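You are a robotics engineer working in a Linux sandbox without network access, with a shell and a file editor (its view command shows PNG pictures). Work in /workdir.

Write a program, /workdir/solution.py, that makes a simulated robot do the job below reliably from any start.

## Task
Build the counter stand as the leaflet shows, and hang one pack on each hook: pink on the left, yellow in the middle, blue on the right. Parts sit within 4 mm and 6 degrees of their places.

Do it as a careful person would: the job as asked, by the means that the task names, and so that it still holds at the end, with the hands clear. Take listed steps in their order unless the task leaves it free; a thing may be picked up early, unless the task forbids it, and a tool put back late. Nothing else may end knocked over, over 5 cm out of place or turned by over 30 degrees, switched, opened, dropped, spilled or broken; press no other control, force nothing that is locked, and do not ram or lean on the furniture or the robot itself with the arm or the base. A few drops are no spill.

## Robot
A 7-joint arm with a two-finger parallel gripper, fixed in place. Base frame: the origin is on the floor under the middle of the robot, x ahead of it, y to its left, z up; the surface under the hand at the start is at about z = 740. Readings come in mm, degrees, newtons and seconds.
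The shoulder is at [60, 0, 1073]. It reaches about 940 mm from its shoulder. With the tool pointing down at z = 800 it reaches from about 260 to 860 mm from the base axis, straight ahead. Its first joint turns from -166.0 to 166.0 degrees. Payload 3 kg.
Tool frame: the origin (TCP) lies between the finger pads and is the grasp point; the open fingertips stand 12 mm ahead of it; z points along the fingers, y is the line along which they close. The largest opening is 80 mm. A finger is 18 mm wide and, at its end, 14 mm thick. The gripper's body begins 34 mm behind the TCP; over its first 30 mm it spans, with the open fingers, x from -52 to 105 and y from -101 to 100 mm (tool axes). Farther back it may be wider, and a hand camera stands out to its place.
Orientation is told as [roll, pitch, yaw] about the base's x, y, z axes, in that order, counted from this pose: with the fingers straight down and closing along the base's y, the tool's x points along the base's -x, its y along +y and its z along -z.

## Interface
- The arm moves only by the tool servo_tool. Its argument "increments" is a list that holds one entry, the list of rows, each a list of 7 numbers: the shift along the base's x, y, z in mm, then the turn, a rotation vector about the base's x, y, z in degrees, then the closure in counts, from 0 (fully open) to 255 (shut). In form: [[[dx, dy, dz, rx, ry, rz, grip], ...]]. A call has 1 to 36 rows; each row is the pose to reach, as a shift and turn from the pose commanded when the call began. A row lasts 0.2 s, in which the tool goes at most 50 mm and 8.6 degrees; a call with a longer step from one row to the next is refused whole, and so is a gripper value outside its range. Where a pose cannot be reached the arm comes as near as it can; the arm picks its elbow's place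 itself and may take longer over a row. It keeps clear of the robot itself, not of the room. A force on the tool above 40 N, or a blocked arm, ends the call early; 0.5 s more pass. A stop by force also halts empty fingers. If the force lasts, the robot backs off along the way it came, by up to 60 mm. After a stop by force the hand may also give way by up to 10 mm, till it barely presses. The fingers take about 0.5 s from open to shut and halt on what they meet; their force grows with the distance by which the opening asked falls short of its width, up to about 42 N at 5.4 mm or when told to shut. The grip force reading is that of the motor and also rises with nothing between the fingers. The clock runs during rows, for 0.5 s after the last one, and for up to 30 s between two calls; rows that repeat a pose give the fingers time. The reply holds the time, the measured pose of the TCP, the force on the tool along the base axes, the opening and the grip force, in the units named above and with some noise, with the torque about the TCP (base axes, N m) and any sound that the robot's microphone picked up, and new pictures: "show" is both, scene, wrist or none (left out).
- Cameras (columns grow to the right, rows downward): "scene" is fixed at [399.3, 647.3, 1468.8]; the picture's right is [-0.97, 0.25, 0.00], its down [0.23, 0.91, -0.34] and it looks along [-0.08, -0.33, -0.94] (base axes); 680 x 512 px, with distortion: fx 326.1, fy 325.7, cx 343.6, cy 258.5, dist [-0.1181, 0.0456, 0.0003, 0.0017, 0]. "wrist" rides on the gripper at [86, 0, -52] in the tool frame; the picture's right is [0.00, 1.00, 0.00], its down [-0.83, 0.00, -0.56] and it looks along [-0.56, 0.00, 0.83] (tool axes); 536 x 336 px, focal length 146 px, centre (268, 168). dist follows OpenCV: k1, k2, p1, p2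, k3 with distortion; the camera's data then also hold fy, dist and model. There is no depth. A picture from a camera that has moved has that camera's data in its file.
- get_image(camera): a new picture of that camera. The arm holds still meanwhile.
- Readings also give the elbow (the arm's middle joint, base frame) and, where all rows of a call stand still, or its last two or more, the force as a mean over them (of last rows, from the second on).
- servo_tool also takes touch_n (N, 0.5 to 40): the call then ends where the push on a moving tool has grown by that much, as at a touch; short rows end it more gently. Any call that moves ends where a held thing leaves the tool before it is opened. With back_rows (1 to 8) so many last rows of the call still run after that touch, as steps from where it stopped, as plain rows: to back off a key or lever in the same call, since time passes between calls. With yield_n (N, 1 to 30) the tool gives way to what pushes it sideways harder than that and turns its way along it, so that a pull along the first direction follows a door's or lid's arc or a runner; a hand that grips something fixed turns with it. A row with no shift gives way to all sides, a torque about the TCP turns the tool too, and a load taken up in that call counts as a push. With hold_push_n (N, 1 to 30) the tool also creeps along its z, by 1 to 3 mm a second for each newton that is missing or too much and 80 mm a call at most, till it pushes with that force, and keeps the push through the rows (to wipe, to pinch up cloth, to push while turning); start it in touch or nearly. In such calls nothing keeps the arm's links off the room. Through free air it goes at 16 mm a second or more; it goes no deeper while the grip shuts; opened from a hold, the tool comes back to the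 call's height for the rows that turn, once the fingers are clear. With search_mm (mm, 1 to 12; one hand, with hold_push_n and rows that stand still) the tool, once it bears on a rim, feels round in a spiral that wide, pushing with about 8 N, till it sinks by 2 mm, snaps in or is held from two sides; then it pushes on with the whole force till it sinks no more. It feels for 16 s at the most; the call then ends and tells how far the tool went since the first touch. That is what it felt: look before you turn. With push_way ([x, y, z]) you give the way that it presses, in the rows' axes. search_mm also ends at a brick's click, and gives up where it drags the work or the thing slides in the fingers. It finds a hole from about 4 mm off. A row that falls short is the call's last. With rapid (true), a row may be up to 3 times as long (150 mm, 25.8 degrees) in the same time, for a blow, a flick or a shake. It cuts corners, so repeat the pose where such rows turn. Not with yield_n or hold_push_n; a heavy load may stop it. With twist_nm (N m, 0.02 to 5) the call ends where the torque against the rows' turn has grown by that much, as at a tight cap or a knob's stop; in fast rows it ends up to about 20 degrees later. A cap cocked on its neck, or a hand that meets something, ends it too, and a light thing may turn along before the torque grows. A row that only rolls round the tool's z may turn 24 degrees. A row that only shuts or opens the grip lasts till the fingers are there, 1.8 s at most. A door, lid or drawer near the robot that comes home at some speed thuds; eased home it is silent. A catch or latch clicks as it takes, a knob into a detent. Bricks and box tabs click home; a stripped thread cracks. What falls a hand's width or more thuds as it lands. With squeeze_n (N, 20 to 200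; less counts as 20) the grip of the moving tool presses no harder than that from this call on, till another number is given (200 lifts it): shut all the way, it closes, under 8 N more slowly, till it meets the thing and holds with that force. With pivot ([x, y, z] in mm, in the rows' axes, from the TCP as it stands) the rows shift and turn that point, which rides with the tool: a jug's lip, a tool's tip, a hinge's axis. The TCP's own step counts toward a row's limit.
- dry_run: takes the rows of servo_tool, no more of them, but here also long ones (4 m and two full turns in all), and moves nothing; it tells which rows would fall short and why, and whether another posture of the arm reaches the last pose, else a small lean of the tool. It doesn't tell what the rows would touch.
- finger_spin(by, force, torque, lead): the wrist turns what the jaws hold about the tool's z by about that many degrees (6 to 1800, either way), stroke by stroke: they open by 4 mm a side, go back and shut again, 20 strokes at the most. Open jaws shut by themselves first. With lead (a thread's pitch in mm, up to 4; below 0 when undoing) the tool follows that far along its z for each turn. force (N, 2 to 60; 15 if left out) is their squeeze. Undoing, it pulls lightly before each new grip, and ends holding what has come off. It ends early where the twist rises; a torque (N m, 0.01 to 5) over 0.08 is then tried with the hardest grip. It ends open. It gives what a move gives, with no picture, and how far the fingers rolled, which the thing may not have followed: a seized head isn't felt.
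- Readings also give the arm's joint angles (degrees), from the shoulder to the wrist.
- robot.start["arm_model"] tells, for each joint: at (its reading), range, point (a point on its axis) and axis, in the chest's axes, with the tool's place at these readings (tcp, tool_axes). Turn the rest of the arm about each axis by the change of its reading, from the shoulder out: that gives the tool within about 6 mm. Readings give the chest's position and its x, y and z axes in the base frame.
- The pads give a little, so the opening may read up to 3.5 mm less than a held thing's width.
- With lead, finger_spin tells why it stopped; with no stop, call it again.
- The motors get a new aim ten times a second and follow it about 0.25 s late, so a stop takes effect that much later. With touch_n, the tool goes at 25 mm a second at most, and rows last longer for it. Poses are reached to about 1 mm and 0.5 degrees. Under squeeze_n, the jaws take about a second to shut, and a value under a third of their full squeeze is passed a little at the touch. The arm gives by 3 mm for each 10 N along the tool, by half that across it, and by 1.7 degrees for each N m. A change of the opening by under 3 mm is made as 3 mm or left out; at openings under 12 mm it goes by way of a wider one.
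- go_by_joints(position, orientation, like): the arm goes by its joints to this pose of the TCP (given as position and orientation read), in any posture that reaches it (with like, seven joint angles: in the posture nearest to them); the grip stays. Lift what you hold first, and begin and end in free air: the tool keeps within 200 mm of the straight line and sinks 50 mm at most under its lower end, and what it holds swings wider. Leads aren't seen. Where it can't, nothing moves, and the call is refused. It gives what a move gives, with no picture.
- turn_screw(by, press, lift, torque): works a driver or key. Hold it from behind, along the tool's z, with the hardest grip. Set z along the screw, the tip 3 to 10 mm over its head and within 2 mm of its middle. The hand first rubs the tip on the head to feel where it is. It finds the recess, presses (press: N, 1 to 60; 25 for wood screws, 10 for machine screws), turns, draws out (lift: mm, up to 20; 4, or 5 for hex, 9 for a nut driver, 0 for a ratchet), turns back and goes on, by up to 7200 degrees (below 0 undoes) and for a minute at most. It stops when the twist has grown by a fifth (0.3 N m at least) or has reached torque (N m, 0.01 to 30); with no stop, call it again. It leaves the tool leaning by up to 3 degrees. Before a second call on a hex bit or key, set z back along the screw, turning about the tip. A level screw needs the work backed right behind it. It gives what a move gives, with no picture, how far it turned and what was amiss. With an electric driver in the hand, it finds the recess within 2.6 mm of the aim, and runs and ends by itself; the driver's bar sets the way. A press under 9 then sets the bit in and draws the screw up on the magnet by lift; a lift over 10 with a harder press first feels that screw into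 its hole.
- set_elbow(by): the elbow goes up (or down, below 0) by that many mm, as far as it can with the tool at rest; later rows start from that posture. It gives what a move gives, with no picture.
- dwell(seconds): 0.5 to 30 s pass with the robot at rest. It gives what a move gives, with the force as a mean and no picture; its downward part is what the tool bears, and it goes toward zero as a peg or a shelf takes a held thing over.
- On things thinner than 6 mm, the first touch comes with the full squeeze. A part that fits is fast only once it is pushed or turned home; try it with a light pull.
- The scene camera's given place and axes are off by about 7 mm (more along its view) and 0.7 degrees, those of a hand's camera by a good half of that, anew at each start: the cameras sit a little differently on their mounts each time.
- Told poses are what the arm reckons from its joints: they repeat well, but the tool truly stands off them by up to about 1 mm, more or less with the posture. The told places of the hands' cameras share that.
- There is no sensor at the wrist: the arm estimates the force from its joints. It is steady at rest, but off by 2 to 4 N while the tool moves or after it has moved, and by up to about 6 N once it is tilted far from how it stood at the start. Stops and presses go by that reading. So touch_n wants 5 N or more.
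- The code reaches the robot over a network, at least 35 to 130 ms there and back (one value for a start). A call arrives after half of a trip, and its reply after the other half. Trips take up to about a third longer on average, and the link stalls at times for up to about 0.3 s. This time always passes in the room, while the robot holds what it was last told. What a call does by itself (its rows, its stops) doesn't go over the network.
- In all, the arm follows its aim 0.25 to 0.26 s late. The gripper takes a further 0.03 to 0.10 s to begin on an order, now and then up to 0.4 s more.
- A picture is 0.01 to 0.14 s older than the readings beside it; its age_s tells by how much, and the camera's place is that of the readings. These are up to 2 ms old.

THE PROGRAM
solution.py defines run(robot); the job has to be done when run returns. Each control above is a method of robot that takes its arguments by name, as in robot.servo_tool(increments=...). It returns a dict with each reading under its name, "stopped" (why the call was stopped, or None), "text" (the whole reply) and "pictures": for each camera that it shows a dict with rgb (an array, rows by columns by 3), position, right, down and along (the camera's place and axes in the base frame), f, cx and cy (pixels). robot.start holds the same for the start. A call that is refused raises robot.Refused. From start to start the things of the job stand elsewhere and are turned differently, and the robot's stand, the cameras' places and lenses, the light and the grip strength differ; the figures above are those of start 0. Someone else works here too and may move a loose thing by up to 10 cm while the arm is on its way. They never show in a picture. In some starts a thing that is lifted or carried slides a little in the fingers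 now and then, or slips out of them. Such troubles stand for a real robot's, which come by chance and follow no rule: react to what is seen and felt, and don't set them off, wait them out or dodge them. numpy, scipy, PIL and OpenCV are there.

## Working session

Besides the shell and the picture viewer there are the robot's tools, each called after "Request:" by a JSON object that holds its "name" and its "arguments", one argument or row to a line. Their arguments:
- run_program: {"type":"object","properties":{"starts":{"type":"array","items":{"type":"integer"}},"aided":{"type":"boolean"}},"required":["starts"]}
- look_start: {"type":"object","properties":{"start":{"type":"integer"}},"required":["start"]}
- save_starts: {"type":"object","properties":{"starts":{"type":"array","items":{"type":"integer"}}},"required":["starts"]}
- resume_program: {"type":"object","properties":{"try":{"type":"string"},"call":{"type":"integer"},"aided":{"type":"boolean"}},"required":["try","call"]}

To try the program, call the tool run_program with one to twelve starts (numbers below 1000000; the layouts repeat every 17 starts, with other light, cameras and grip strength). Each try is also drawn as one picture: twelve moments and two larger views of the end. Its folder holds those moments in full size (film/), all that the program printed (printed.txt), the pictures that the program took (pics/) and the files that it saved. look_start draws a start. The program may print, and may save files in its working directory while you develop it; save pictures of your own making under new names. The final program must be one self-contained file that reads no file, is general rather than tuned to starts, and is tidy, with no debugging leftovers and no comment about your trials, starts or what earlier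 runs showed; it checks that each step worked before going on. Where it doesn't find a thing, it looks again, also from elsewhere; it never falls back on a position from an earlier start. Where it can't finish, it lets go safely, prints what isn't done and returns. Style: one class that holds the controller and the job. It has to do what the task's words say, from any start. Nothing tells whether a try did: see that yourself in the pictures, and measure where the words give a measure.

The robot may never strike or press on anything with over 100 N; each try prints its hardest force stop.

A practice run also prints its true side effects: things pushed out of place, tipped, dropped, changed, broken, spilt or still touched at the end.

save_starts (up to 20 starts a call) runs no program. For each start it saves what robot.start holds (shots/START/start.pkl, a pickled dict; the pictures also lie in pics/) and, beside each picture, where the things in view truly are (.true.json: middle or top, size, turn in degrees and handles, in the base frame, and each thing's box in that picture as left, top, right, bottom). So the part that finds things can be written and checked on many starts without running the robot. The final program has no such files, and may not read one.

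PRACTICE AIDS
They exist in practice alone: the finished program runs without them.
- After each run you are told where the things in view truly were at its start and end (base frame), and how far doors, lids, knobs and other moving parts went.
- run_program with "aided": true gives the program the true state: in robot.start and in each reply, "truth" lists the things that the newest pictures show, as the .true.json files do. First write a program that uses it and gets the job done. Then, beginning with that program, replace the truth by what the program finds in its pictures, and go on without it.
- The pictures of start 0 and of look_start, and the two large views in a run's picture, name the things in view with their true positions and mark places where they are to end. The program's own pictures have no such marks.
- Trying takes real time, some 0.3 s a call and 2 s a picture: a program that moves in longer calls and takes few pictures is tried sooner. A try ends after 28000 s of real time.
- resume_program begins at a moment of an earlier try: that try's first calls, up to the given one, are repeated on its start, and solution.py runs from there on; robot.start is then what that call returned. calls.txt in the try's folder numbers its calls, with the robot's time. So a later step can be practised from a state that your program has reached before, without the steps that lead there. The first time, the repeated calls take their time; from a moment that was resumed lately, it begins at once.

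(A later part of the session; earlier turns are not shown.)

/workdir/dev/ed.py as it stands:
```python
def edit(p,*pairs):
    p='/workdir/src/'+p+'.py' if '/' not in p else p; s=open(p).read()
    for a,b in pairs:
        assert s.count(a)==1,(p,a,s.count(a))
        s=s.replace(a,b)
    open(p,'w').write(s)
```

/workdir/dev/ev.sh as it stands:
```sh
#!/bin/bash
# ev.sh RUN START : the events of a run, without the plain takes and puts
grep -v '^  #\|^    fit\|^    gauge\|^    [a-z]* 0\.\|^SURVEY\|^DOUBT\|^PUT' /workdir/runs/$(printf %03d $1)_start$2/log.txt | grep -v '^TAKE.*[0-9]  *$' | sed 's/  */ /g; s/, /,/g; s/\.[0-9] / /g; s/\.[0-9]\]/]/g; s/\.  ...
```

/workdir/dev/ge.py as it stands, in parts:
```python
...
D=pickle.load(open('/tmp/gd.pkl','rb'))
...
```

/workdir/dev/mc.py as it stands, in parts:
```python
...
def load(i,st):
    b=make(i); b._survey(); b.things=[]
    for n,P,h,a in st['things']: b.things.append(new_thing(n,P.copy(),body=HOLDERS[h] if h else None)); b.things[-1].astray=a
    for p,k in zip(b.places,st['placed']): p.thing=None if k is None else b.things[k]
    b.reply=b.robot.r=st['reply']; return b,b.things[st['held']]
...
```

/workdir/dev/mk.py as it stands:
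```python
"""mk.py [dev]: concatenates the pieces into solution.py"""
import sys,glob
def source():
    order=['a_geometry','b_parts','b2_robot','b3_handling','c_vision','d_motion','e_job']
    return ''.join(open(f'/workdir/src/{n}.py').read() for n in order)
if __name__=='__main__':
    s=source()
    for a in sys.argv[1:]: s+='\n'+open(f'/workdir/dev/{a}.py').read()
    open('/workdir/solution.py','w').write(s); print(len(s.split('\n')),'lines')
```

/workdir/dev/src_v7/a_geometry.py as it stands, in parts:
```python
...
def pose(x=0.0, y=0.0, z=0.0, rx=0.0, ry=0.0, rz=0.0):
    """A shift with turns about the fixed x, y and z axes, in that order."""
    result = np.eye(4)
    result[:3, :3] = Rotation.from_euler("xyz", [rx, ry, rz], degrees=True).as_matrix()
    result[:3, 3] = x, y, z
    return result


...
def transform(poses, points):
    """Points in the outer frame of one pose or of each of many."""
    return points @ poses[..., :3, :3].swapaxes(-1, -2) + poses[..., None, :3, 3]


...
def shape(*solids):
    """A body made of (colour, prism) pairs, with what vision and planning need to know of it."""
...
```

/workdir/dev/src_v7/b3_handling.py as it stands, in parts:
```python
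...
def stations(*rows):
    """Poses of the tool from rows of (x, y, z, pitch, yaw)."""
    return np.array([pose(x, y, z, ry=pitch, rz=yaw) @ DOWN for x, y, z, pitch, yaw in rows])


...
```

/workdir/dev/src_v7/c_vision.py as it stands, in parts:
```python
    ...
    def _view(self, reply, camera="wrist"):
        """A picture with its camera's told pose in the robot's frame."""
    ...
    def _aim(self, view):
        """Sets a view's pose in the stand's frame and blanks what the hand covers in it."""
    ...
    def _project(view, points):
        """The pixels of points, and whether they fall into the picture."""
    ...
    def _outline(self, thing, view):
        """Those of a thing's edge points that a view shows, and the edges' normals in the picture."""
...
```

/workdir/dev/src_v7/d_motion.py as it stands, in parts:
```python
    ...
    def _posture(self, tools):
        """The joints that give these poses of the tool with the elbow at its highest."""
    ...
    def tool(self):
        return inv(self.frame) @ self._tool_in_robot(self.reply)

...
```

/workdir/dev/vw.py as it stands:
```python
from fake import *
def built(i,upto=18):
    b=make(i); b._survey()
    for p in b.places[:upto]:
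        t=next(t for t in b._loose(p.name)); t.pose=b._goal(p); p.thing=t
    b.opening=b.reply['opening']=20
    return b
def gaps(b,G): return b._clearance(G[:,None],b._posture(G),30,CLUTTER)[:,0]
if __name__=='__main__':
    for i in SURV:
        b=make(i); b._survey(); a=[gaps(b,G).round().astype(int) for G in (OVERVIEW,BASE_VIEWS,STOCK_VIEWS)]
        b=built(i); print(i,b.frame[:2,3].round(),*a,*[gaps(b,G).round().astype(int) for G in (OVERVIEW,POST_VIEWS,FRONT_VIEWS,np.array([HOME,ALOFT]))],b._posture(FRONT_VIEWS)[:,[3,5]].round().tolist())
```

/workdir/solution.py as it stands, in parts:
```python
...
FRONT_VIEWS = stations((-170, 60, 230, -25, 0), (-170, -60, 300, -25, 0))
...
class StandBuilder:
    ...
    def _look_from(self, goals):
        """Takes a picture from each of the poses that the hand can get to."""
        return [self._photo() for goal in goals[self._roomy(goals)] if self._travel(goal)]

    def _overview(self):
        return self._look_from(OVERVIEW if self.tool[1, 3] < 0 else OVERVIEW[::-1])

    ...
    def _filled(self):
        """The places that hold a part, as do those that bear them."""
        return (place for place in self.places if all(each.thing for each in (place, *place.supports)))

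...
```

```bash
cd /workdir/dev; sed -n 1,110p ../src/c_vision.py; sed -n 328,346p ../src/c_vision.py; sed -n 370,410p ../src/c_vision.py; cat off.py
```

```text
    # ------------------------------------------------------------------ pictures

    def _view(self, reply, camera="wrist"):
        """A picture with its camera's told pose in the robot's frame."""
        picture = reply["pictures"][camera]
        told = np.eye(4)
        axes = np.column_stack([picture[name] for name in ("right", "down", "along")])
        told[:3, :3] = Rotation.from_matrix(axes).as_matrix()
        told[:3, 3] = picture["position"]
        tool = self._tool_in_robot(self.reply)
        if camera == "wrist":
            self.mount = inv(tool) @ told if self.mount is None else self.mount
            told = tool @ self.mount
        view = Record(rgb=np.asarray(picture["rgb"]), told=told, on_hand=camera == "wrist", colours=None,
                      focal=np.array([picture["f"], picture.get("fy", picture["f"])]),
                      centre=np.array([picture["cx"], picture["cy"]]) - 0.5, dist=picture.get("dist"),
                      tool=tool, opening=self.reply["opening"])
        self._aim(view)
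        return view

    def _aim(self, view):
        """Sets a view's pose in the stand's frame and blanks what the hand covers in it."""
        view.pose = inv(self.frame) @ view.told @ (self.eye if view.on_hand else np.eye(4))
        view.blank = np.zeros(view.rgb.shape[:2], np.uint8)
        if view.on_hand:
            tool = inv(self.frame) @ view.tool
            for corners in hand_solids(view.opening)[:7]:
                self._paint(view.blank, view, transform(tool, corners))
            view.blank = cv2.dilate(view.blank, np.ones((self.hand_rim, self.hand_rim), np.uint8))

    @staticmethod
    def _project(view, points):
        """The pixels of points, and whether they fall into the picture."""
        local = (points - view.pose[:3, 3]) @ view.pose[:3, :3]
        flat = local[..., :2] / np.maximum(local[..., 2:], 1)
        seen = local[..., 2] > 12
        if view.dist is not None:
            k1, k2, p1, p2, k3 = view.dist
            x, y = flat[..., 0], flat[..., 1]
            r2 = x * x + y * y
            gain = 1 + r2 * (k1 + r2 * (k2 + r2 * k3))
            flat = np.stack([x * gain + 2 * p1 * x * y + p2 * (r2 + 2 * x * x),
                             y * gain + 2 * p2 * x * y + p1 * (r2 + 2 * y * y)], -1)
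            seen &= r2 < 3
        pixels = flat * view.focal + view.centre
        height, width = view.rgb.shape[:2]
        u, v = pixels[..., 0], pixels[..., 1]
        return pixels, seen & (u > 2) & (u < width - 3) & (v > 2) & (v < height - 3)

    def _paint(self, mask, view, corners, value=1):
        if ((corners - view.pose[:3, 3]) @ view.pose[:3, 2]).min() > 5:
            pixels = np.clip(self._project(view, corners)[0], -5000, 5000)
            cv2.fillConvexPoly(mask, cv2.convexHull(np.round(pixels).astype(np.int32)), value)

    def _shade(self, points, views):
        """The median colour in which the views show these points."""
        shades = []
        for view in views:
            pixels, seen = self._project(view, points)
            shades.extend(view.rgb[tuple(pixels[seen, ::-1].astype(int).T)])
        return (np.median(shades, 0) + 4).astype(np.float32)

    def _colours(self, view):
        """How much each pixel looks like each of the colours that matter."""
        if view.colours is None:
            smooth = cv2.GaussianBlur(view.rgb.astype(np.float32), (0, 0), 0.6)
            level = (smooth + 4) / (self.white if view.on_hand else np.ones(3, np.float32))
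            red, blue = np.log(level[..., 0] / level[..., 1]), np.log(level[..., 2] / level[..., 1])
            light = level.max(2) / np.percentile(level.max(2)[view.blank == 0], 80)
            tint = np.hypot(red, 0.7 * blue)
            off_table = np.hypot(red - self.table_tint[0], blue - self.table_tint[2]) / norm(self.table_tint)
            table = ramp(off_table, 0.6, 0.35)
            view.colours = {
                "table": table,
                "bright": ramp(level.min(2), 0, np.percentile(level.min(2), 99)) * ramp(tint, 0.6, 0.15),
                "white": ramp(tint, 0.26, 0.15) * ramp(light, 0.5, 0.8) * (1 - table),
                "dark": ramp(tint * ramp(light, -0.1, 0.35), 0.3, 0.18) * ramp(light, 0.68, 0.45),
                "orange": ramp(red, 0.34, 0.5) * ramp(blue, -0.05, -0.2),
                "purple": ramp(red, 0.05, 0.18) * ramp(blue - red, 0, 0.15),
                "yellow": ramp(-blue - 1.5 * np.maximum(red, 0), 0.2, 0.5),
                "pink": ramp(red, 0.08, 0.22) * ramp(blue, -0.12, 0) * ramp(red - blue, 0, 0.1),
                "blue": ramp(blue, 0.08, 0.17) * ramp(red, -0.04, -0.13) * ramp(light, 0.3, 0.45) * (1 - table),
            }
        return view.colours

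    def _others(self, thing=None):
        """The things whose places are known, but for one."""
        return [other for other in self.things if other.sure and other is not thing]

    def _depths(self, view, things):
        """How far from the camera each pixel shows one of these things."""
        depths = np.full(view.blank.shape, np.inf)
        for thing in things:
            for (shade, corners), planes in zip(thing.shape.solids, thing.shape.planes @ inv(thing.pose) @ view.pose):
                mask, front = np.zeros_like(view.blank), planes[planes[:, 3] > 0]
                self._paint(mask, view, transform(thing.pose, corners))
                if shade != "clear" and len(front) and mask.any():
                    pixels = cv2.findNonZero(mask)[:, 0]
                    slopes = (pixels - view.centre) / view.focal @ front[:, :2].T + front[:, 2]
                    spots = pixels[:, 1], pixels[:, 0]
                    depths[spots] = np.minimum(depths[spots], (front[:, 3] / np.maximum(-slopes, 1e-3)).max(1))
        return depths

    def _layers(self, views, others):
        """For each view the depth of known things, and the colours less what these and the hand account for."""
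        layers = []
        for view in views:
            layers.append({"depth": self._depths(view, others) + 3})
            for colour in self._colours(view):
                known = np.zeros_like(view.blank)
        return index, pixels[index], normals

    @staticmethod
    def _edges(view, pixels, normals, reach):
        """How far along each normal the nearest clear edge lies, and how strong it is."""
        offsets = np.arange(-reach - 1.5, reach + 1.51, 0.5)
        image, profile = view.rgb.astype(np.float32), 0
        for side in (-1, 0, 1):
            line = pixels[:, None] + offsets[:, None] * normals[:, None] + side * normals[:, None, ::-1] * (-1, 1)
            profile = profile + cv2.remap(image, line.astype(np.float32), None, cv2.INTER_CUBIC,
                                          borderMode=cv2.BORDER_REPLICATE) / 3
        slope = norm(profile[:, 2:] - profile[:, :-2], axis=2)
        before, at, after, offsets = slope[:, :-2], slope[:, 1:-1], slope[:, 2:], offsets[2:-2]
        merit = ((at >= before) & (at > after) & (at > 4)) * np.sqrt(at) * np.exp(-(offsets / reach) ** 2)
        peak = np.arange(len(merit)), merit.argmax(1)
        before, at, after = before[peak], at[peak], after[peak]
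        fine = np.clip(0.5 * (before - after) / (before - 2 * at + after - 1e-9), -1, 1)
        return offsets[peak[1]] + 0.5 * fine, at * (merit[peak] > 0)


    def _fit(self, thing, views, pivot, spread, reaches=(3, 2, 1.5, 1.5), calibrate=False):
        """Moves a thing's pose onto the edges in the views.

        The spread says how far the thing may be off in the pivot's frame.  To calibrate is to
        correct the place of the hand's camera along with it.
        """
        start, eye, state = inv(pivot) @ thing.pose, self.eye, np.zeros(12)
        stiffness = np.r_[spread, [8, 8, 8, 1, 1, 1] if calibrate else np.full(6, 1e-3)] ** -2.0
        for reach in reaches:
            rows, misses, weights = [], [], []
            for view in views:
                index, pixels, normals = self._outline(thing, view)
                if not len(index):
                    continue
                offsets, strengths = self._edges(view, pixels, normals, reach)
                points = transform(thing.pose, thing.shape.points[index])
                local = transform(inv(view.pose), points)
                pull = normals * view.focal / local[:, 2:]
                pull = np.c_[pull, -(pull * local[:, :2]).sum(1) / local[:, 2]]
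                push = pull @ view.pose[:3, :3].T @ pivot[:3, :3]
                lever = transform(inv(pivot), points) - state[:3]
                rows.append(np.c_[push, np.radians(np.cross(lever, push)), -pull, -np.radians(np.cross(local, pull))])
                misses.append(offsets)
                weights.append(np.minimum(strengths / 25, 1))
            if not rows:
                return
            rows, misses, weights = map(np.concatenate, (rows, misses, weights))
            step = np.zeros(12)
            for _ in range(8):
                trust = weights / (1 + (4 * (misses - rows @ step) / reach) ** 2)
                step = np.linalg.solve(rows.T @ (rows * trust[:, None]) + np.diag(stiffness),
                                       rows.T @ (trust * misses) - stiffness * state)
            state += step
            thing.pose = pivot @ from_twist(state[:6]) @ start
            if calibrate:
                self.eye = eye @ from_twist(state[6:])
                for view in views:
                    self._aim(view)
"""offline survey from a tape's photos"""
from replay import *
import re
class Off(StandBuilder):
    def __init__(s,t):
        s.t=t; super().__init__(Replay(t)); s.photos=[n for n,c in enumerate(t) if c[0]=='get_image' and 'wrist' in c[2]['pictures']]
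    def at(s,n):
        s.reply=next(s.t[k][2] for k in range(n,-1,-1) if 'position' in s.t[k][2]); return s._view(unpack(s.t[n][2]))
    def _photo(s,camera='wrist'): return s._view(s.robot.start,camera)
    def _look_from(s,goals):
        out=[]
        for g in goals:
            for n in s.photos[:12]:
                s.reply=next(s.t[k][2] for k in range(n,-1,-1) if 'position' in s.t[k][2])
                if norm(s.tool[:3,3]-g[:3,3])<30: out.append(s.at(n)); break
        s.seen=getattr(s,'seen',[])+out
        return out
def surveyed(run,start,fresh=False):
    import os
    b=Off(tape(run,start)); f=f'/tmp/sv_{run}_{start}.pkl'
    if os.path.exists(f) and not fresh:
        b.__dict__.update(pickle.load(open(f,'rb')))
        for th in b.things:
            if th.name in KINDS: th.kind=KINDS[th.name]; th.shape=th.kind.shape
    else:
        b._survey(); pickle.dump({k:v for k,v in b.__dict__.items() if k in('frame','eye','mount','white','table_tint','hand_rim','room','things','seen')},open(f,'wb'))
    return b
if __name__=='__main__':
    ims=[]
    for a in sys.argv[1:]:
        run,start=map(int,a.split(':')); t=time.time(); b=surveyed(run,start,True)
        print(start,show(b.frame)[2:],'base %.2f %.2f'%(b.things[0].score,b._match(b.things[0],b.seen[:4])),' '.join('%s%.2f/%.2f%s'%(t.name[:2],t.score,b._match(t,b.seen[:4]),'' if t.sure else '?') for t in b.things[1:] if t.name!='holder'),'%.0fs'%(time.time()-t))
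```

```bash
cd /workdir/dev; cat > vw2.py <<'E'
from vw import *
C=[(x,s*y,z,p,-s*yaw) for x in (-190,-160,-130,-100) for y in (0,60,120,180,240) for z in (200,250,300,350,400,440) for p in (0,-10,-20,-30) for yaw in (0,20,40,60) for s in (1,-1)]
G=stations(*C); g=np.full(len(G),99.)
for i in (0,1,2,3,4,5,6,7,9,12):
    b=built(i); ok=g>15
    g[ok]=np.minimum(g[ok],np.concatenate([gaps(b,x) for x in np.array_split(G[ok],8)]))
print((g>15).sum(),len(g))
b=built(0); v=b._view(b.robot.start); out=[]
for c,T,gg in zip(C,G,g):
    if gg<=15: continue
    v.tool=b.frame@T; v.told=v.tool@b.mount; v.opening=22; b.hand_rim=7; b._aim(v); row=[]
    for p in b.places:
        t=p.thing; idx,pix,nor=b._outline(t,v)
        P=transform(t.pose,t.shape.points[idx]); d=b._project(v,P+t.shape.ways[idx]@t.pose[:3,:3].T)[0]-pix
        row.append(norm(d,axis=1).sum()/len(t.shape.points))
    out.append((c,gg,np.array(row)))
pickle.dump(out,open('/tmp/vw.pkl','wb'))
E
time OMP_NUM_THREADS=1 python3 vw2.py; ./py <<'E'
import pickle,numpy as np
np.set_printoptions(precision=2,suppress=True,linewidth=190)
O=pickle.load(open('/tmp/vw.pkl','rb'))
L=[o for o in O if o[0][1]>=0 and o[0][4]<=0]; R=[o for o in O if o[0][1]<=0 and o[0][4]>=0]
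A=np.array([o[2] for o in L])[:,None]+np.array([o[2] for o in R])[None]
for name,cols in (('all',slice(None)),('no header',slice(0,17))):
    S=np.log(A[...,cols]+0.01).mean(2)+0.5*np.log(A[...,cols].min(2)+0.01)
    print(name)
    for k in np.argsort(-S.ravel())[:5]:
        i,j=np.unravel_index(k,S.shape); print(L[i][0],round(L[i][1]),R[j][0],round(R[j][1]),'%.2f'%S[i,j],A[i,j])
E
```

```text
2070 3840
all
(-100, 240, 300, -20, 0) 19 (-130, -60, 250, -30, 60) 16 -1.09 [0.36 0.42 0.61 0.36 0.49 0.36 0.45 0.79 0.49 0.58 0.49 0.72 0.53 0.6  1.13 0.72 0.77 0.44]
(-100, 240, 350, -30, 0) 17 (-130, -240, 250, -30, 0) 17 -1.10 [0.32 0.32 0.67 0.31 0.46 0.51 0.55 0.66 0.65 0.63 0.46 0.65 0.61 0.82 0.93 0.77 0.92 0.64]
(-100, 240, 350, -30, 0) 17 (-130, -60, 250, -30, 60) 16 -1.11 [0.34 0.49 0.63 0.34 0.49 0.36 0.46 0.78 0.5  0.58 0.49 0.78 0.45 0.49 1.18 0.68 0.7  0.73]
(-100, 240, 300, -20, 0) 19 (-130, -60, 300, -30, 60) 20 -1.14 [0.35 0.46 0.54 0.32 0.44 0.34 0.43 0.72 0.47 0.55 0.66 0.81 0.63 0.85 0.96 0.69 0.83 0.35]
(-100, 240, 300, -10, 0) 20 (-130, -60, 250, -30, 60) 16 -1.14 [0.34 0.42 0.57 0.35 0.45 0.34 0.42 0.76 0.46 0.55 0.49 0.72 0.5  0.56 1.19 0.71 0.76 0.41]
no header
(-100, 240, 300, -20, 0) 19 (-130, -60, 250, -30, 60) 16 -1.07 [0.36 0.42 0.61 0.36 0.49 0.36 0.45 0.79 0.49 0.58 0.49 0.72 0.53 0.6  1.13 0.72 0.77 0.44]
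(-100, 240, 350, -30, 0) 17 (-130, -240, 250, -30, 0) 17 -1.11 [0.32 0.32 0.67 0.31 0.46 0.51 0.55 0.66 0.65 0.63 0.46 0.65 0.61 0.82 0.93 0.77 0.92 0.64]
(-100, 240, 250, -10, 0) 20 (-130, -60, 250, -30, 60) 16 -1.11 [0.33 0.43 0.62 0.38 0.52 0.39 0.48 0.84 0.52 0.62 0.43 0.42 0.67 0.57 0.99 0.87 0.89 0.31]
(-100, 240, 300, -20, 0) 19 (-130, -60, 300, -30, 60) 20 -1.12 [0.35 0.46 0.54 0.32 0.44 0.34 0.43 0.72 0.47 0.55 0.66 0.81 0.63 0.85 0.96 0.69 0.83 0.35]
(-100, 240, 250, -10, 0) 20 (-100, -240, 250, -30, 0) 17 -1.12 [0.31 0.3  0.63 0.32 0.54 0.53 0.61 0.74 0.72 0.73 0.42 0.38 0.6  0.88 0.8  0.75 1.22 0.2 ]
real	1m12.675s
user	1m12.561s
sys	0m0.088s
```

```bash
cd /workdir/dev; ./py <<'E'
import pickle,numpy as np
np.set_printoptions(precision=2,suppress=True,linewidth=190)
O=pickle.load(open('/tmp/vw.pkl','rb')); D={o[0]:o for o in O}
rows=[]
for c,o in D.items():
    m=(c[0],-c[1],c[2],c[3],-c[4])
    if c[1]>0 and m in D:
        A=o[2]+D[m][2]; rows.append((np.log(A+.01).mean()+.5*np.log(A.min()+.01),c,round(o[1]),round(D[m][1]),A))
rows.sort(key=lambda r:-r[0])
for r in rows[:6]: print('%.2f'%r[0],*r[1:])
print()
for r in [r for r in rows if r[1][1]<=180 and min(r[2:4])>=18][:8]: print('%.2f'%r[0],*r[1:])
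E
```

```text
-1.27 (-100, 240, 300, -20, 0) 19 20 [0.29 0.3  0.6  0.26 0.44 0.44 0.5  0.6  0.59 0.59 0.49 0.74 0.75 1.06 0.81 0.82 0.98 0.26]
-1.31 (-100, 240, 350, -30, 0) 17 20 [0.35 0.33 0.64 0.21 0.44 0.44 0.51 0.59 0.59 0.58 0.5  0.72 0.72 0.85 0.81 0.81 0.85 0.84]
-1.32 (-130, 60, 350, -30, -60) 16 20 [0.45 0.45 0.41 0.3  0.28 0.28 0.28 0.5  0.5  0.44 0.71 0.62 0.62 0.55 0.72 0.72 0.6  0.94]
-1.40 (-100, 180, 300, -10, 0) 20 20 [0.28 0.28 0.52 0.22 0.34 0.34 0.43 0.52 0.52 0.48 0.53 0.89 0.88 0.87 0.91 0.91 0.85 0.32]
-1.41 (-100, 120, 300, -10, 0) 17 20 [0.44 0.44 0.5  0.23 0.36 0.36 0.29 0.47 0.47 0.48 0.53 0.62 0.62 0.77 0.83 0.83 0.81 0.29]
-1.41 (-130, 240, 300, -10, 0) 20 20 [0.3  0.29 0.49 0.22 0.36 0.36 0.41 0.52 0.52 0.49 0.5  0.88 0.89 0.9  0.86 0.86 0.82 0.23]

-1.40 (-100, 180, 300, -10, 0) 20 20 [0.28 0.28 0.52 0.22 0.34 0.34 0.43 0.52 0.52 0.48 0.53 0.89 0.88 0.87 0.91 0.91 0.85 0.32]
-1.48 (-100, 60, 350, -30, -60) 20 20 [0.46 0.46 0.39 0.2  0.26 0.27 0.37 0.46 0.46 0.45 0.75 0.68 0.68 0.6  0.74 0.74 0.61 0.99]
-1.51 (-130, 60, 350, -20, -60) 19 20 [0.39 0.39 0.44 0.23 0.24 0.24 0.25 0.4  0.4  0.37 0.64 0.59 0.59 0.54 0.63 0.63 0.54 0.92]
-1.51 (-100, 120, 300, -30, -60) 18 19 [0.39 0.39 0.45 0.25 0.26 0.25 0.33 0.44 0.44 0.43 0.45 0.5  0.51 0.47 0.62 0.61 0.58 0.49]
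-1.52 (-100, 60, 350, -20, -60) 20 20 [0.4  0.4  0.43 0.24 0.22 0.22 0.33 0.4  0.4  0.37 0.64 0.64 0.64 0.58 0.63 0.63 0.54 1.01]
-1.53 (-100, 180, 400, -30, 0) 18 20 [0.36 0.36 0.51 0.17 0.35 0.35 0.41 0.48 0.48 0.46 0.55 0.69 0.69 0.68 0.72 0.71 0.67 0.9 ]
-1.54 (-130, 180, 300, 0, 0) 20 20 [0.26 0.26 0.44 0.21 0.31 0.31 0.32 0.47 0.46 0.43 0.45 0.66 0.66 0.79 0.82 0.82 0.79 0.29]
-1.54 (-100, 60, 400, -30, -40) 20 20 [0.37 0.38 0.33 0.23 0.27 0.27 0.23 0.44 0.44 0.42 0.56 0.58 0.58 0.54 0.62 0.62 0.56 0.8 ]
```

```bash
cd /workdir/dev; cat > vw3.py <<'E'
from vw import *
G=stations((-120,200,290,-15,0),(-120,60,360,-22,-60),(-120,-200,290,-15,0),(-110,210,290,-15,0),(-120,-60,360,-22,60),(-120,200,290,-12,0))
for i in (0,1,2,3,4,5,6,7,9,10,12):
    b=built(i); b0=built(i,0); print(i,gaps(b,G).round(),gaps(b0,G).round(),b._posture(G[:3])[:,[3,5,6]].round().tolist())
E
OMP_NUM_THREADS=1 python3 vw3.py
```

```text
0 [20. 20. 20. 20. 20. 20.] [20. 20. 20. 20. 20. 20.] [[139.0, 36.0, 30.0], [134.0, 57.0, 86.0], [138.0, 36.0, -32.0]]
1 [20. 20. 20. 20. 20. 20.] [20. 20. 20. 20. 20. 20.] [[147.0, 36.0, 33.0], [143.0, 59.0, 87.0], [146.0, 36.0, -36.0]]
2 [13. 20. 20. 16. 20. 16.] [13. 20. 20. 16. 20. 16.] [[160.0, 38.0, 31.0], [154.0, 61.0, 81.0], [151.0, 39.0, -47.0]]
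3 [20. 20. 20. 20. 20. 20.] [20. 20. 20. 20. 20. 20.] [[153.0, 36.0, 28.0], [147.0, 57.0, 81.0], [144.0, 38.0, -43.0]]
4 [17. 20. 20. 20. 20. 20.] [17. 20. 20. 20. 20. 20.] [[157.0, 35.0, 10.0], [149.0, 51.0, 66.0], [132.0, 41.0, -53.0]]
5 [20. 20. 20. 20. 20. 20.] [20. 20. 20. 20. 20. 20.] [[135.0, 37.0, 37.0], [131.0, 60.0, 91.0], [141.0, 35.0, -25.0]]
6 [20. 20. 20. 20. 20. 20.] [20. 20. 20. 20. 20. 20.] [[153.0, 35.0, 17.0], [146.0, 53.0, 73.0], [135.0, 39.0, -48.0]]
7 [20. 20. 20. 20. 20. 20.] [20. 20. 20. 20. 20. 20.] [[134.0, 36.0, 21.0], [128.0, 54.0, 79.0], [125.0, 39.0, -35.0]]
9 [20. 20. 20. 20. 20. 20.] [20. 20. 20. 20. 20. 20.] [[121.0, 39.0, 25.0], [116.0, 58.0, 83.0], [120.0, 39.0, -26.0]]
10 [20. 20. 20. 20. 20. 20.] [20. 20. 20. 20. 20. 20.] [[143.0, 35.0, 23.0], [137.0, 55.0, 80.0], [133.0, 38.0, -38.0]]
12 [20. 20. 20. 20. 20. 20.] [20. 20. 20. 20. 20. 20.] [[136.0, 35.0, 14.0], [129.0, 52.0, 73.0], [119.0, 41.0, -40.0]]
```

```bash
cd /workdir/dev; ./py <<'E'
from ed import edit
edit('b3_handling',('FRONT_VIEWS = stations((-170, 60, 230, -25, 0), (-170, -60, 300, -25, 0))','FRONT_VIEWS = stations((-110, 200, 290, -14, 0), (-120, 60, 360, -22, -60), (-120, -200, 290, -15, 0))'))
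edit('e_job',('''        views = self._look_from(FRONT_VIEWS)
        for place in self._filled():
''','''        """Measures every part of the stand once more."""
        views = self._look_from(FRONT_VIEWS) or self._overview()
        for place in self._filled():
'''))
E
grep -n "^    def \|^def " -A1 ../solution.py | grep -v '"""' | head -5; python3 mk.py log
```

```text
18:def pose(x=0.0, y=0.0, z=0.0, rx=0.0, ry=0.0, rz=0.0):
--
26:def shifts(points):
--
33:def from_twist(twists):
2093 lines
```

Request:
{"name": "run_program", "arguments": {
  "starts": [308,310,313,315,316,318,319,320]
}}

```text
start 308: the program ran to its end; ended at 795 s after 375 calls; force stops 0; side effects: none; picture: runs/031_start308/film.png
truly, at the start (base frame, mm): stand upright middle [600.0, -300.0, 890.0], turned -90.0 degrees; stand upright middle [600.0, -380.0, 890.0], turned -90.0 degrees; notched bar middle [328.0, -39.0, 751.0], turned -81.0 degrees; display hook middle [504.0, -275.0, 781.0], turned -90.0 degrees; hair clip pack middle [352.0, -370.0, 794.0], turned -90.0 degrees; display hook middle [504.0, -315.0, 781.0], turned -90.0 degrees; hair band pack middle [352.0, -450.0, 794.0], turned -90.0 degrees; display hook middle [504.0, -355.0, 781.0], turned -90.0 degrees; hair pin pack middle [352.0, -290.0, 794.0], turned -90.0 degrees; notched bar middle [476.0, 455.0, 751.0], turned 153.0 degrees; display hook middle [504.0, -395.0, 781.0], turned -90.0 degrees; hair clip pack middle [410.0, -450.0, 794.0], turned -90.0 degrees; display hook middle [504.0, -435.0, 781.0], turned -90.0 degrees; hair band pack middle [410.0, -290.0, 794.0], turned -90.0 degrees; display hook middle [504.0, -475.0, 781.0], turned -90.0 degrees; hair pin pack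 middle [410.0, -370.0, 794.0], turned -90.0 degrees
truly, at the end (base frame, mm): stand upright middle [533.0, 90.0, 896.0], turned -90.0 degrees; stand upright middle [533.0, -190.0, 896.0], turned -90.0 degrees; notched bar middle [526.0, -51.0, 980.0], turned -90.0 degrees; display hook middle [498.0, -51.0, 984.0], turned -90.0 degrees; hair clip pack middle [494.0, 36.0, 930.0], turned -90.0 degrees; display hook middle [500.0, -50.0, 862.0], turned -90.0 degrees; hair band pack middle [493.0, -50.0, 930.0], turned -90.0 degrees; display hook middle [500.0, -136.0, 862.0], turned -90.0 degrees; hair pin pack middle [494.0, -137.0, 930.0], turned -90.0 degrees; notched bar middle [527.0, -50.0, 858.0], turned 90.0 degrees; display hook middle [500.0, 35.0, 862.0], turned -90.0 degrees; hair clip pack middle [494.0, 36.0, 808.0], turned -90.0 degrees; display hook middle [498.0, 35.0, 984.0], turned -90.0 degrees; hair band pack middle [495.0, -50.0, 808.0], turned -90.0 degrees; display hook middle [498.0, -136.0, 984.0], turned -90.0 degrees; hair pin pack middle [494.0, -136.0, 808.0], turned -90.0 degrees
The stand is built and the packs hang on their hooks.
real 606 cpu 62 calls 376 #196 the bar slipped out of the fingers

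start 310: the program ran to its end; ended at 984 s after 459 calls; force stops 0; side effects: none; picture: runs/031_start310/film.png
truly, at the start (base frame, mm): stand upright middle [650.0, -400.0, 890.0], turned -90.0 degrees; stand upright middle [650.0, -480.0, 890.0], turned -90.0 degrees; notched bar middle [516.0, 85.0, 759.0], turned 0.0 degrees; display hook middle [554.0, -375.0, 781.0], turned -90.0 degrees; hair clip pack middle [402.0, -470.0, 794.0], turned -90.0 degrees; display hook middle [554.0, -415.0, 781.0], turned -90.0 degrees; hair band pack middle [402.0, -550.0, 794.0], turned -90.0 degrees; display hook middle [554.0, -455.0, 781.0], turned -90.0 degrees; hair pin pack middle [402.0, -390.0, 794.0], turned -90.0 degrees; notched bar middle [516.0, 135.0, 759.0], turned 0.0 degrees; display hook middle [554.0, -495.0, 781.0], turned -90.0 degrees; hair clip pack middle [460.0, -550.0, 794.0], turned -90.0 degrees; display hook middle [554.0, -535.0, 781.0], turned -90.0 degrees; hair band pack middle [460.0, -390.0, 794.0], turned -90.0 degrees; display hook middle [554.0, -575.0, 781.0], turned -90.0 degrees; hair pin pack middle [460.0, -470.0, 794.0], turned -90.0 degrees
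truly, at the end (base frame, mm): stand upright middle [583.0, -10.0, 896.0], turned -90.0 degrees; stand upright middle [583.0, -290.0, 896.0], turned -90.0 degrees; notched bar middle [577.0, -151.0, 858.0], turned -90.0 degrees; display hook middle [548.0, -150.0, 984.0], turned -90.0 degrees; hair clip pack middle [544.0, -64.0, 930.0], turned -90.0 degrees; display hook middle [548.0, -64.0, 984.0], turned -90.0 degrees; hair band pack middle [543.0, -152.0, 930.0], turned -90.0 degrees; display hook middle [550.0, -236.0, 862.0], turned -90.0 degrees; hair pin pack middle [543.0, -235.0, 930.0], turned -90.0 degrees; notched bar middle [576.0, -150.0, 980.0], turned -90.0 degrees; display hook middle [550.0, -66.0, 862.0], turned -90.0 degrees; hair clip pack middle [544.0, -65.0, 808.0], turned -90.0 degrees; display hook middle [550.0, -151.0, 862.0], turned -90.0 degrees; hair band pack middle [545.0, -150.0, 808.0], turned -90.0 degrees; display hook middle [548.0, -235.0, 984.0], turned -90.0 degrees; hair pin pack middle [544.0, -236.0, 808.0], turned -90.0 degrees
The stand is built and the packs hang on their hooks.
real 710 cpu 78 calls 460

start 313: the program ran to its end; ended at 724 s after 341 calls; force stops 0; side effects: none; picture: runs/031_start313/film.png
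truly, at the start (base frame, mm): stand upright middle [778.0, 283.0, 890.0], turned -45.0 degrees; stand upright middle [834.0, 226.0, 890.0], turned -45.0 degrees; notched bar middle [340.0, 531.0, 759.0], turned 45.0 degrees; display hook middle [692.0, 233.0, 781.0], turned -45.0 degrees; hair clip pack middle [652.0, 58.0, 794.0], turned -45.0 degrees; display hook middle [721.0, 204.0, 781.0], turned -45.0 degrees; hair band pack middle [709.0, 1.0, 794.0], turned -45.0 degrees; display hook middle [749.0, 176.0, 781.0], turned -45.0 degrees; hair pin pack middle [595.0, 115.0, 794.0], turned -45.0 degrees; notched bar middle [305.0, 566.0, 759.0], turned 45.0 degrees; display hook middle [777.0, 148.0, 781.0], turned -45.0 degrees; hair clip pack middle [750.0, 42.0, 794.0], turned -45.0 degrees; display hook middle [805.0, 120.0, 781.0], turned -45.0 degrees; hair band pack middle [636.0, 156.0, 794.0], turned -45.0 degrees; display hook middle [834.0, 91.0, 781.0], turned -45.0 degrees; hair pin pack middle [693.0, 99.0, 794.0], turned -45.0 degrees
truly, at the end (base frame, mm): stand upright middle [455.0, 511.0, 896.0], turned -45.0 degrees; stand upright middle [653.0, 314.0, 896.0], turned -45.0 degrees; notched bar middle [550.0, 408.0, 858.0], turned -45.0 degrees; display hook middle [530.0, 387.0, 984.0], turned -45.0 degrees; hair clip pack middle [467.0, 443.0, 930.0], turned -45.0 degrees; display hook middle [531.0, 388.0, 862.0], turned -45.0 degrees; hair band pack middle [526.0, 384.0, 930.0], turned -45.0 degrees; display hook middle [591.0, 328.0, 862.0], turned -45.0 degrees; hair pin pack middle [586.0, 323.0, 930.0], turned -45.0 degrees; notched bar middle [549.0, 407.0, 980.0], turned -45.0 degrees; display hook middle [471.0, 449.0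, 862.0], turned -45.0 degrees; hair clip pack middle [467.0, 447.0, 808.0], turned -45.0 degrees; display hook middle [470.0, 447.0, 984.0], turned -45.0 degrees; hair band pack middle [528.0, 385.0, 808.0], turned -45.0 degrees; display hook middle [590.0, 327.0, 984.0], turned -45.0 degrees; hair pin pack middle [588.0, 323.0, 808.0], turned -45.0 degrees
The stand is built and the packs hang on their hooks.
real 574 cpu 56 calls 342

start 315: the program ran to its end; ended at 1040 s after 475 calls; force stops 0; side effects: none; picture: runs/031_start315/film.png
truly, at the start (base frame, mm): stand upright middle [778.0, 353.0, 890.0], turned -45.0 degrees; stand upright middle [834.0, 297.0, 890.0], turned -45.0 degrees; notched bar middle [333.0, 549.0, 751.0], turned 43.0 degrees; display hook middle [692.0, 303.0, 781.0], turned -45.0 degrees; hair clip pack middle [652.0, 129.0, 794.0], turned -45.0 degrees; display hook middle [721.0, 275.0, 781.0], turned -45.0 degrees; hair band pack middle [709.0, 72.0, 794.0], turned -45.0 degrees; display hook middle [749.0, 247.0, 781.0], turned -45.0 degrees; hair pin pack middle [595.0, 185.0, 794.0], turned -45.0 degrees; notched bar middle [122.0, 777.0, 751.0], turned -131.0 degrees; display hook middle [777.0, 219.0, 781.0], turned -45.0 degrees; hair clip pack middle [750.0, 113.0, 794.0], turned -45.0 degrees; display hook middle [805.0, 190.0, 781.0], turned -45.0 degrees; hair band pack middle [636.0, 226.0, 794.0], turned -45.0 degrees; display hook middle [834.0, 162.0, 781.0], turned -45.0 degrees; hair pin pack middle [693.0, 170.0, 794.0], turned -45.0 degrees
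truly, at the end (base frame, mm): stand upright middle [455.0, 582.0, 896.0], turned -45.0 degrees; stand upright middle [653.0, 384.0, 896.0], turned -45.0 degrees; notched bar middle [549.0, 479.0, 858.0], turned -45.0 degrees; display hook middle [469.0, 518.0, 984.0], turned -45.0 degrees; hair clip pack middle [466.0, 515.0, 930.0], turned -45.0 degrees; display hook middle [470.0, 520.0, 862.0], turned -45.0 degrees; hair band pack middle [527.0, 453.0, 930.0], turned -45.0 degrees; display hook middle [590.0, 400.0, 862.0], turned -45.0 degrees; hair pin pack middle [586.0, 394.0, 930.0], turned -45.0 degrees; notched bar middle [549.0, 477.0, 980.0], turned 135.0 degrees; display hook middle [530.0, 459.0, 862.0], turned -45.0 degrees; hair clip pack middle [466.0, 516.0, 808.0], turned -45.0 degrees; display hook middle [590.0, 398.0, 984.0], turned -45.0 degrees; hair band pack middle [526.0, 456.0, 808.0], turned -45.0 degrees; display hook middle [530.0, 458.0, 984.0], turned -45.0 degrees; hair pin pack middle [587.0, 394.0, 808.0], turned -45.0 degrees
The stand is built and the packs hang on their hooks.
real 737 cpu 84 calls 476 #275 the pink slipped out of the fingers #351 the header slipped out of the fingers

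start 316: the program ran to its end; ended at 1264 s after 599 calls; force stops 0; side effects: none; picture: runs/031_start316/film.png
truly, at the start (base frame, mm): stand upright middle [742.0, 247.0, 890.0], turned -45.0 degrees; stand upright middle [799.0, 191.0, 890.0], turned -45.0 degrees; notched bar middle [327.0, 285.0, 755.0], turned -41.0 degrees; display hook middle [657.0, 197.0, 781.0], turned -45.0 degrees; hair clip pack middle [617.0, 23.0, 794.0], turned -45.0 degrees; display hook middle [685.0, 169.0, 781.0], turned -45.0 degrees; hair band pack middle [673.0, -34.0, 794.0], turned -45.0 degrees; display hook middle [714.0, 141.0, 781.0], turned -45.0 degrees; hair pin pack middle [560.0, 79.0, 794.0], turned -45.0 degrees; notched bar middle [111.0, 655.0, 751.0], turned -137.0 degrees; display hook middle [742.0, 113.0, 781.0], turned -45.0 degrees; hair clip pack middle [714.0, 7.0, 794.0], turned -45.0 degrees; display hook middle [770.0, 84.0, 781.0], turned -45.0 degrees; hair band pack middle [601.0, 120.0, 794.0], turned -45.0 degrees; display hook middle [798.0, 56.0, 781.0], turned -45.0 degrees; hair pin pack middle [658.0, 64.0, 794.0], turned -45.0 degrees
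truly, at the end (base frame, mm): stand upright middle [419.0, 476.0, 896.0], turned -45.0 degrees; stand upright middle [617.0, 278.0, 896.0], turned -45.0 degrees; notched bar middle [513.0, 372.0, 980.0], turned -45.0 degrees; display hook middle [494.0, 352.0, 984.0], turned -45.0 degrees; hair clip pack middle [430.0, 409.0, 930.0], turned -45.0 degrees; display hook middle [495.0, 353.0, 862.0], turned -45.0 degrees; hair band pack middle [490.0, 349.0, 930.0], turned -45.0 degrees; display hook middle [556.0, 293.0, 862.0], turned -45.0 degrees; hair pin pack middle [552.0, 288.0, 930.0], turned -45.0 degrees; notched bar middle [515.0, 373.0, 858.0], turned 135.0 degrees; display hook middle [435.0, 413.0, 862.0], turned -45.0 degrees; hair clip pack middle [430.0, 409.0, 808.0], turned -43.0 degrees; display hook middle [433.0, 413.0, 984.0], turned -45.0 degrees; hair band pack middle [491.0, 351.0, 808.0], turned -45.0 degrees; display hook middle [554.0, 292.0, 984.0], turned -45.0 degrees; hair pin pack middle [551.0, 289.0, 808.0], turned -45.0 degrees
The stand is built and the packs hang on their hooks.
real 841 cpu 113 calls 600 #188 the bar is no longer where it was #262 the hook slipped out of the fingers

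start 318: the program ran to its end; ended at 1139 s after 529 calls; force stops 0; side effects: none; picture: runs/031_start318/film.png
truly, at the start (base frame, mm): stand upright middle [813.0, 247.0, 890.0], turned -45.0 degrees; stand upright middle [870.0, 191.0, 890.0], turned -45.0 degrees; notched bar middle [571.0, 503.0, 756.0], turned -44.0 degrees; display hook middle [728.0, 197.0, 781.0], turned -45.0 degrees; hair clip pack middle [687.0, 23.0, 794.0], turned -45.0 degrees; display hook middle [756.0, 169.0, 781.0], turned -45.0 degrees; hair band pack middle [744.0, -34.0, 794.0], turned -45.0 degrees; display hook middle [784.0, 141.0, 781.0], turned -45.0 degrees; hair pin pack middle [631.0, 79.0, 794.0], turned -45.0 degrees; notched bar middle [340.0, 531.0, 759.0], turned 45.0 degrees; display hook middle [813.0, 113.0, 781.0], turned -45.0 degrees; hair clip pack middle [785.0, 7.0, 794.0], turned -45.0 degrees; display hook middle [841.0, 84.0, 781.0], turned -45.0 degrees; hair band pack middle [672.0, 120.0, 794.0], turned -45.0 degrees; display hook middle [869.0, 56.0, 781.0], turned -45.0 degrees; hair pin pack middle [728.0, 64.0, 794.0], turned -45.0 degrees
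truly, at the end (base frame, mm): stand upright middle [490.0, 476.0, 896.0], turned -45.0 degrees; stand upright middle [688.0, 278.0, 896.0], turned -45.0 degrees; notched bar middle [585.0, 373.0, 858.0], turned -45.0 degrees; display hook middle [505.0, 412.0, 984.0], turned -45.0 degrees; hair clip pack middle [502.0, 409.0, 930.0], turned -45.0 degrees; display hook middle [505.0, 414.0, 862.0], turned -45.0 degrees; hair band pack middle [560.0, 348.0, 930.0], turned -45.0 degrees; display hook middle [626.0, 293.0, 862.0], turned -45.0 degrees; hair pin pack middle [621.0, 288.0, 930.0], turned -45.0 degrees; notched bar middle [584.0, 371.0, 980.0], turned -45.0 degrees; display hook middle [565.0, 354.0, 862.0], turned -45.0 degrees; hair clip pack middle [499.0, 411.0, 808.0], turned -45.0 degrees; display hook middle [625.0, 291.0, 984.0], turned -45.0 degrees; hair band pack middle [561.0, 351.0, 808.0], turned -45.0 degrees; display hook middle [565.0, 351.0, 984.0], turned -45.0 degrees; hair pin pack middle [622.0, 289.0, 808.0], turned -45.0 degrees
The stand is built and the packs hang on their hooks.
real 808 cpu 121 calls 530 #29 the bar is no longer where it was #349 an upright or a pack is not in its place

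start 319: the program ran to its end; ended at 755 s after 366 calls; force stops 0; side effects: none; picture: runs/031_start319/film.png
truly, at the start (base frame, mm): stand upright middle [742.0, 247.0, 890.0], turned -45.0 degrees; stand upright middle [799.0, 191.0, 890.0], turned -45.0 degrees; notched bar middle [617.0, 436.0, 751.0], turned -41.0 degrees; display hook middle [657.0, 197.0, 781.0], turned -45.0 degrees; hair clip pack middle [617.0, 23.0, 794.0], turned -45.0 degrees; display hook middle [685.0, 169.0, 781.0], turned -45.0 degrees; hair band pack middle [673.0, -34.0, 794.0], turned -45.0 degrees; display hook middle [714.0, 141.0, 781.0], turned -45.0 degrees; hair pin pack middle [560.0, 79.0, 794.0], turned -45.0 degrees; notched bar middle [289.0, 508.0, 759.0], turned 46.0 degrees; display hook middle [742.0, 113.0, 781.0], turned -45.0 degrees; hair clip pack middle [714.0, 7.0, 794.0], turned -45.0 degrees; display hook middle [770.0, 84.0, 781.0], turned -45.0 degrees; hair band pack middle [601.0, 120.0, 794.0], turned -45.0 degrees; display hook middle [798.0, 56.0, 781.0], turned -45.0 degrees; hair pin pack middle [658.0, 64.0, 794.0], turned -45.0 degrees
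truly, at the end (base frame, mm): stand upright middle [419.0, 476.0, 896.0], turned -45.0 degrees; stand upright middle [617.0, 278.0, 896.0], turned -45.0 degrees; notched bar middle [514.0, 373.0, 858.0], turned -45.0 degrees; display hook middle [494.0, 352.0, 984.0], turned -45.0 degrees; hair clip pack middle [430.0, 409.0, 930.0], turned -45.0 degrees; display hook middle [494.0, 354.0, 862.0], turned -45.0 degrees; hair band pack middle [491.0, 348.0, 930.0], turned -45.0 degrees; display hook middle [555.0, 293.0, 862.0], turned -45.0 degrees; hair pin pack middle [555.0, 286.0, 930.0], turned -46.0 degrees; notched bar middle [513.0, 372.0, 980.0], turned -45.0 degrees; display hook middle [434.0, 414.0, 862.0], turned -45.0 degrees; hair clip pack middle [429.0, 410.0, 808.0], turned -45.0 degrees; display hook middle [434.0, 413.0, 984.0], turned -45.0 degrees; hair band pack middle [490.0, 350.0, 808.0], turned -45.0 degrees; display hook middle [554.0, 292.0, 984.0], turned -45.0 degrees; hair pin pack middle [551.0, 289.0, 808.0], turned -45.0 degrees
The stand is built and the packs hang on their hooks.
real 611 cpu 62 calls 367

start 320: the program ran to its end; ended at 853 s after 390 calls; force stops 0; side effects: none; picture: runs/031_start320/film.png
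truly, at the start (base frame, mm): stand upright middle [672.0, 247.0, 890.0], turned -45.0 degrees; stand upright middle [728.0, 191.0, 890.0], turned -45.0 degrees; notched bar middle [293.0, 264.0, 751.0], turned -22.0 degrees; display hook middle [586.0, 197.0, 781.0], turned -45.0 degrees; hair clip pack middle [546.0, 23.0, 794.0], turned -45.0 degrees; display hook middle [615.0, 169.0, 781.0], turned -45.0 degrees; hair band pack middle [602.0, -34.0, 794.0], turned -45.0 degrees; display hook middle [643.0, 141.0, 781.0], turned -45.0 degrees; hair pin pack middle [489.0, 79.0, 794.0], turned -45.0 degrees; notched bar middle [194.0, 554.0, 759.0], turned 47.0 degrees; display hook middle [671.0, 113.0, 781.0], turned -45.0 degrees; hair clip pack middle [643.0, 7.0, 794.0], turned -45.0 degrees; display hook middle [699.0, 84.0, 781.0], turned -45.0 degrees; hair band pack middle [530.0, 120.0, 794.0], turned -45.0 degrees; display hook middle [728.0, 56.0, 781.0], turned -45.0 degrees; hair pin pack middle [587.0, 64.0, 794.0], turned -45.0 degrees
truly, at the end (base frame, mm): stand upright middle [349.0, 476.0, 896.0], turned -45.0 degrees; stand upright middle [547.0, 278.0, 896.0], turned -45.0 degrees; notched bar middle [442.0, 372.0, 980.0], turned -45.0 degrees; display hook middle [423.0, 353.0, 984.0], turned -45.0 degrees; hair clip pack middle [358.0, 409.0, 930.0], turned -45.0 degrees; display hook middle [423.0, 354.0, 862.0], turned -45.0 degrees; hair band pack middle [419.0, 349.0, 930.0], turned -45.0 degrees; display hook middle [484.0, 294.0, 862.0], turned -45.0 degrees; hair pin pack middle [479.0, 289.0, 930.0], turned -45.0 degrees; notched bar middle [443.0, 373.0, 858.0], turned -45.0 degrees; display hook middle [363.0, 415.0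, 862.0], turned -45.0 degrees; hair clip pack middle [359.0, 412.0, 808.0], turned -46.0 degrees; display hook middle [363.0, 412.0, 984.0], turned -45.0 degrees; hair band pack middle [419.0, 351.0, 808.0], turned -46.0 degrees; display hook middle [483.0, 292.0, 984.0], turned -45.0 degrees; hair pin pack middle [480.0, 290.0, 808.0], turned -45.0 degrees
The stand is built and the packs hang on their hooks.
real 609 cpu 75 calls 391
```

```bash
cd /workdir/dev; ./py <<'E'
import re,glob,numpy as np
np.set_printoptions(precision=1,suppress=True,linewidth=190)
for f in sorted(glob.glob('/workdir/runs/031_*/log.txt')):
    L=open(f).read().split('\n'); k=max(i for i,l in enumerate(L) if 'photo' in l)
    fits=[l for l in L[k:] if l.startswith('    fit')]
    mv=np.array([[float(x) for x in re.findall(r'-?\d+\.?\d*',l.split('moved')[1])][:6] for l in fits])
    print(f[-12:-8],' '.join(l.split()[1][:2]+l.split()[2][1:] for l in fits),'max moved',np.abs(mv).max(0), sum(l.startswith('DOUBT') for l in L[k:]))
    print('    ',re.sub(r'\s+',' ',fits[-1])[:70])
E
for s in 310 318; do ./ev.sh 31 $s 150 | grep -v '^ search\|^LOCATE'; echo; done
```

```text
t308 up.87 up.86 st.90 ba.79 ho.83 ho.86 ho.82 bl.82 pi.94 ye.68 ba.90 ho.87 ho.89 ho.88 bl.91 pi.95 ye.85 he.91 max moved [1.7 0.7 2.3 0.6 3.2 0.3] 0
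      fit header 0.91 [ -2.8 0.2 270. 0. -2. -0. ] moved [ 0.9 0.3 -0.1 0.1
t310 up.79 up.72 st.69 ba.65 ho.66 ho.76 ho.74 bl.73 pi.80 ye.50 ba.76 ho.72 ho.83 ho.79 bl.66 pi.73 ye.73 he.79 max moved [3.8 1.8 2.4 1.3 2.8 1.7] 0
      fit header 0.79 [ -2.9 0.5 269.4 0. -1.6 -0.1] moved [ 0.3 0.9 -0.4 0
t313 up.86 up.79 st.81 ba.67 ho.72 ho.80 ho.83 bl.77 pi.84 ye.60 ba.88 ho.83 ho.85 ho.88 bl.78 pi.88 ye.79 he.85 max moved [2.5 0.8 2.7 0.2 3.  0.9] 0
      fit header 0.85 [ -2. 0. 269.5 -0. -0.4 -0.3] moved [ 0.9 0.1 -0.6 0.
t315 up.80 up.73 st.73 ba.62 ho.66 ho.79 ho.76 bl.68 pi.85 ye.55 ba.85 ho.75 ho.86 ho.80 bl.75 pi.80 ye.71 he.81 max moved [2.5 1.7 2.4 0.9 3.  1.1] 0
      fit header 0.81 [ -3.9 0.2 270. -0.3 0.1 -0.8] moved [ 0.1 0.4 0.4 -0
t316 up.85 up.83 st.87 ba.73 ho.70 ho.81 ho.80 bl.79 pi.86 ye.66 ba.89 ho.78 ho.87 ho.85 bl.85 pi.90 ye.84 he.88 max moved [2.7 1.  1.9 0.6 3.1 0.3] 0
      fit header 0.88 [ -2.9 -0.1 269.9 0. -1.3 -0. ] moved [ 0.4 -0.2 0.1 
t318 up.87 up.81 st.81 ba.72 ho.81 ho.88 ho.81 bl.73 pi.88 ye.63 ba.91 ho.82 ho.87 ho.81 bl.83 pi.93 ye.80 he.79 max moved [0.4 0.8 0.7 0.5 1.4 0.3] 0
      fit header 0.79 [ -2.2 -0.7 269.9 0. -5.1 0.2] moved [ 0.1 0. 0.3 -0.
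t319 up.91 up.83 st.89 ba.80 ho.84 ho.87 ho.74 bl.87 pi.91 ye.66 ba.90 ho.87 ho.89 ho.87 bl.71 pi.91 ye.84 he.89 max moved [4.6 3.5 2.2 2.8 3.6 0.6] 0
      fit header 0.89 [ -3.4 0.8 270.1 -0.2 -0.3 -0.5] moved [ 0.4 0.5 -0.1
t320 up.91 up.87 st.90 ba.74 ho.72 ho.88 ho.80 bl.84 pi.91 ye.65 ba.88 ho.83 ho.84 ho.89 bl.91 pi.92 ye.84 he.95 max moved [2.4 1.1 2.  0.5 3.  0.5] 0
      fit header 0.95 [ -3. 1.2 270. -0.2 -0.1 -0.5] moved [ 0.5 0.6 -0.1 -
FOUND yellow 0 [-43 0 21 0 -1 0]
real 710 cpu 78

MISHAP the bar is no longer where it was
FOUND bar 0.85 [89 41 0 0 2 179]
TAKE bar [89 41 0 0 -2 0] tool [88 -26 17 2 0 -90] w 8 roll 0 cost 13 astray
NOWAY [87 -26 68 2 0 -90] [-37 -63 152 0 0 -89]
MISHAP an upright or a pack is not in its place
FOUND pink 0.96 [-221 87 6 -21 89 -22]
TAKE pink [-221 87 6 -21 89 -22] tool [-176 86 21 0 0 -1] w 64 roll 0 cost 26 sink astray
SETDOWN pink [-2 101 305 -64 89 26]
FOUND pink 1.08 [-1 101 304 43 89 133]
TAKE pink [-1 101 304 -43 -89 -46] tool [18 194 305 -89 0 0] w 2 roll 0 cost 14 astray
FOUND strip 0.96 [-100 0 12 0 -2 0]
DRAG strip [-100 0 12 0 -2 0] tool [-95 -106 61 0 -15 30] by [-80 0] strain 1 cost 11 
FOUND strip 0.92 [-99 0 13 0 0 0]
FOUND hook 0.66 [-14 -84 123 0 -7 0]
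real 808 cpu 121
```

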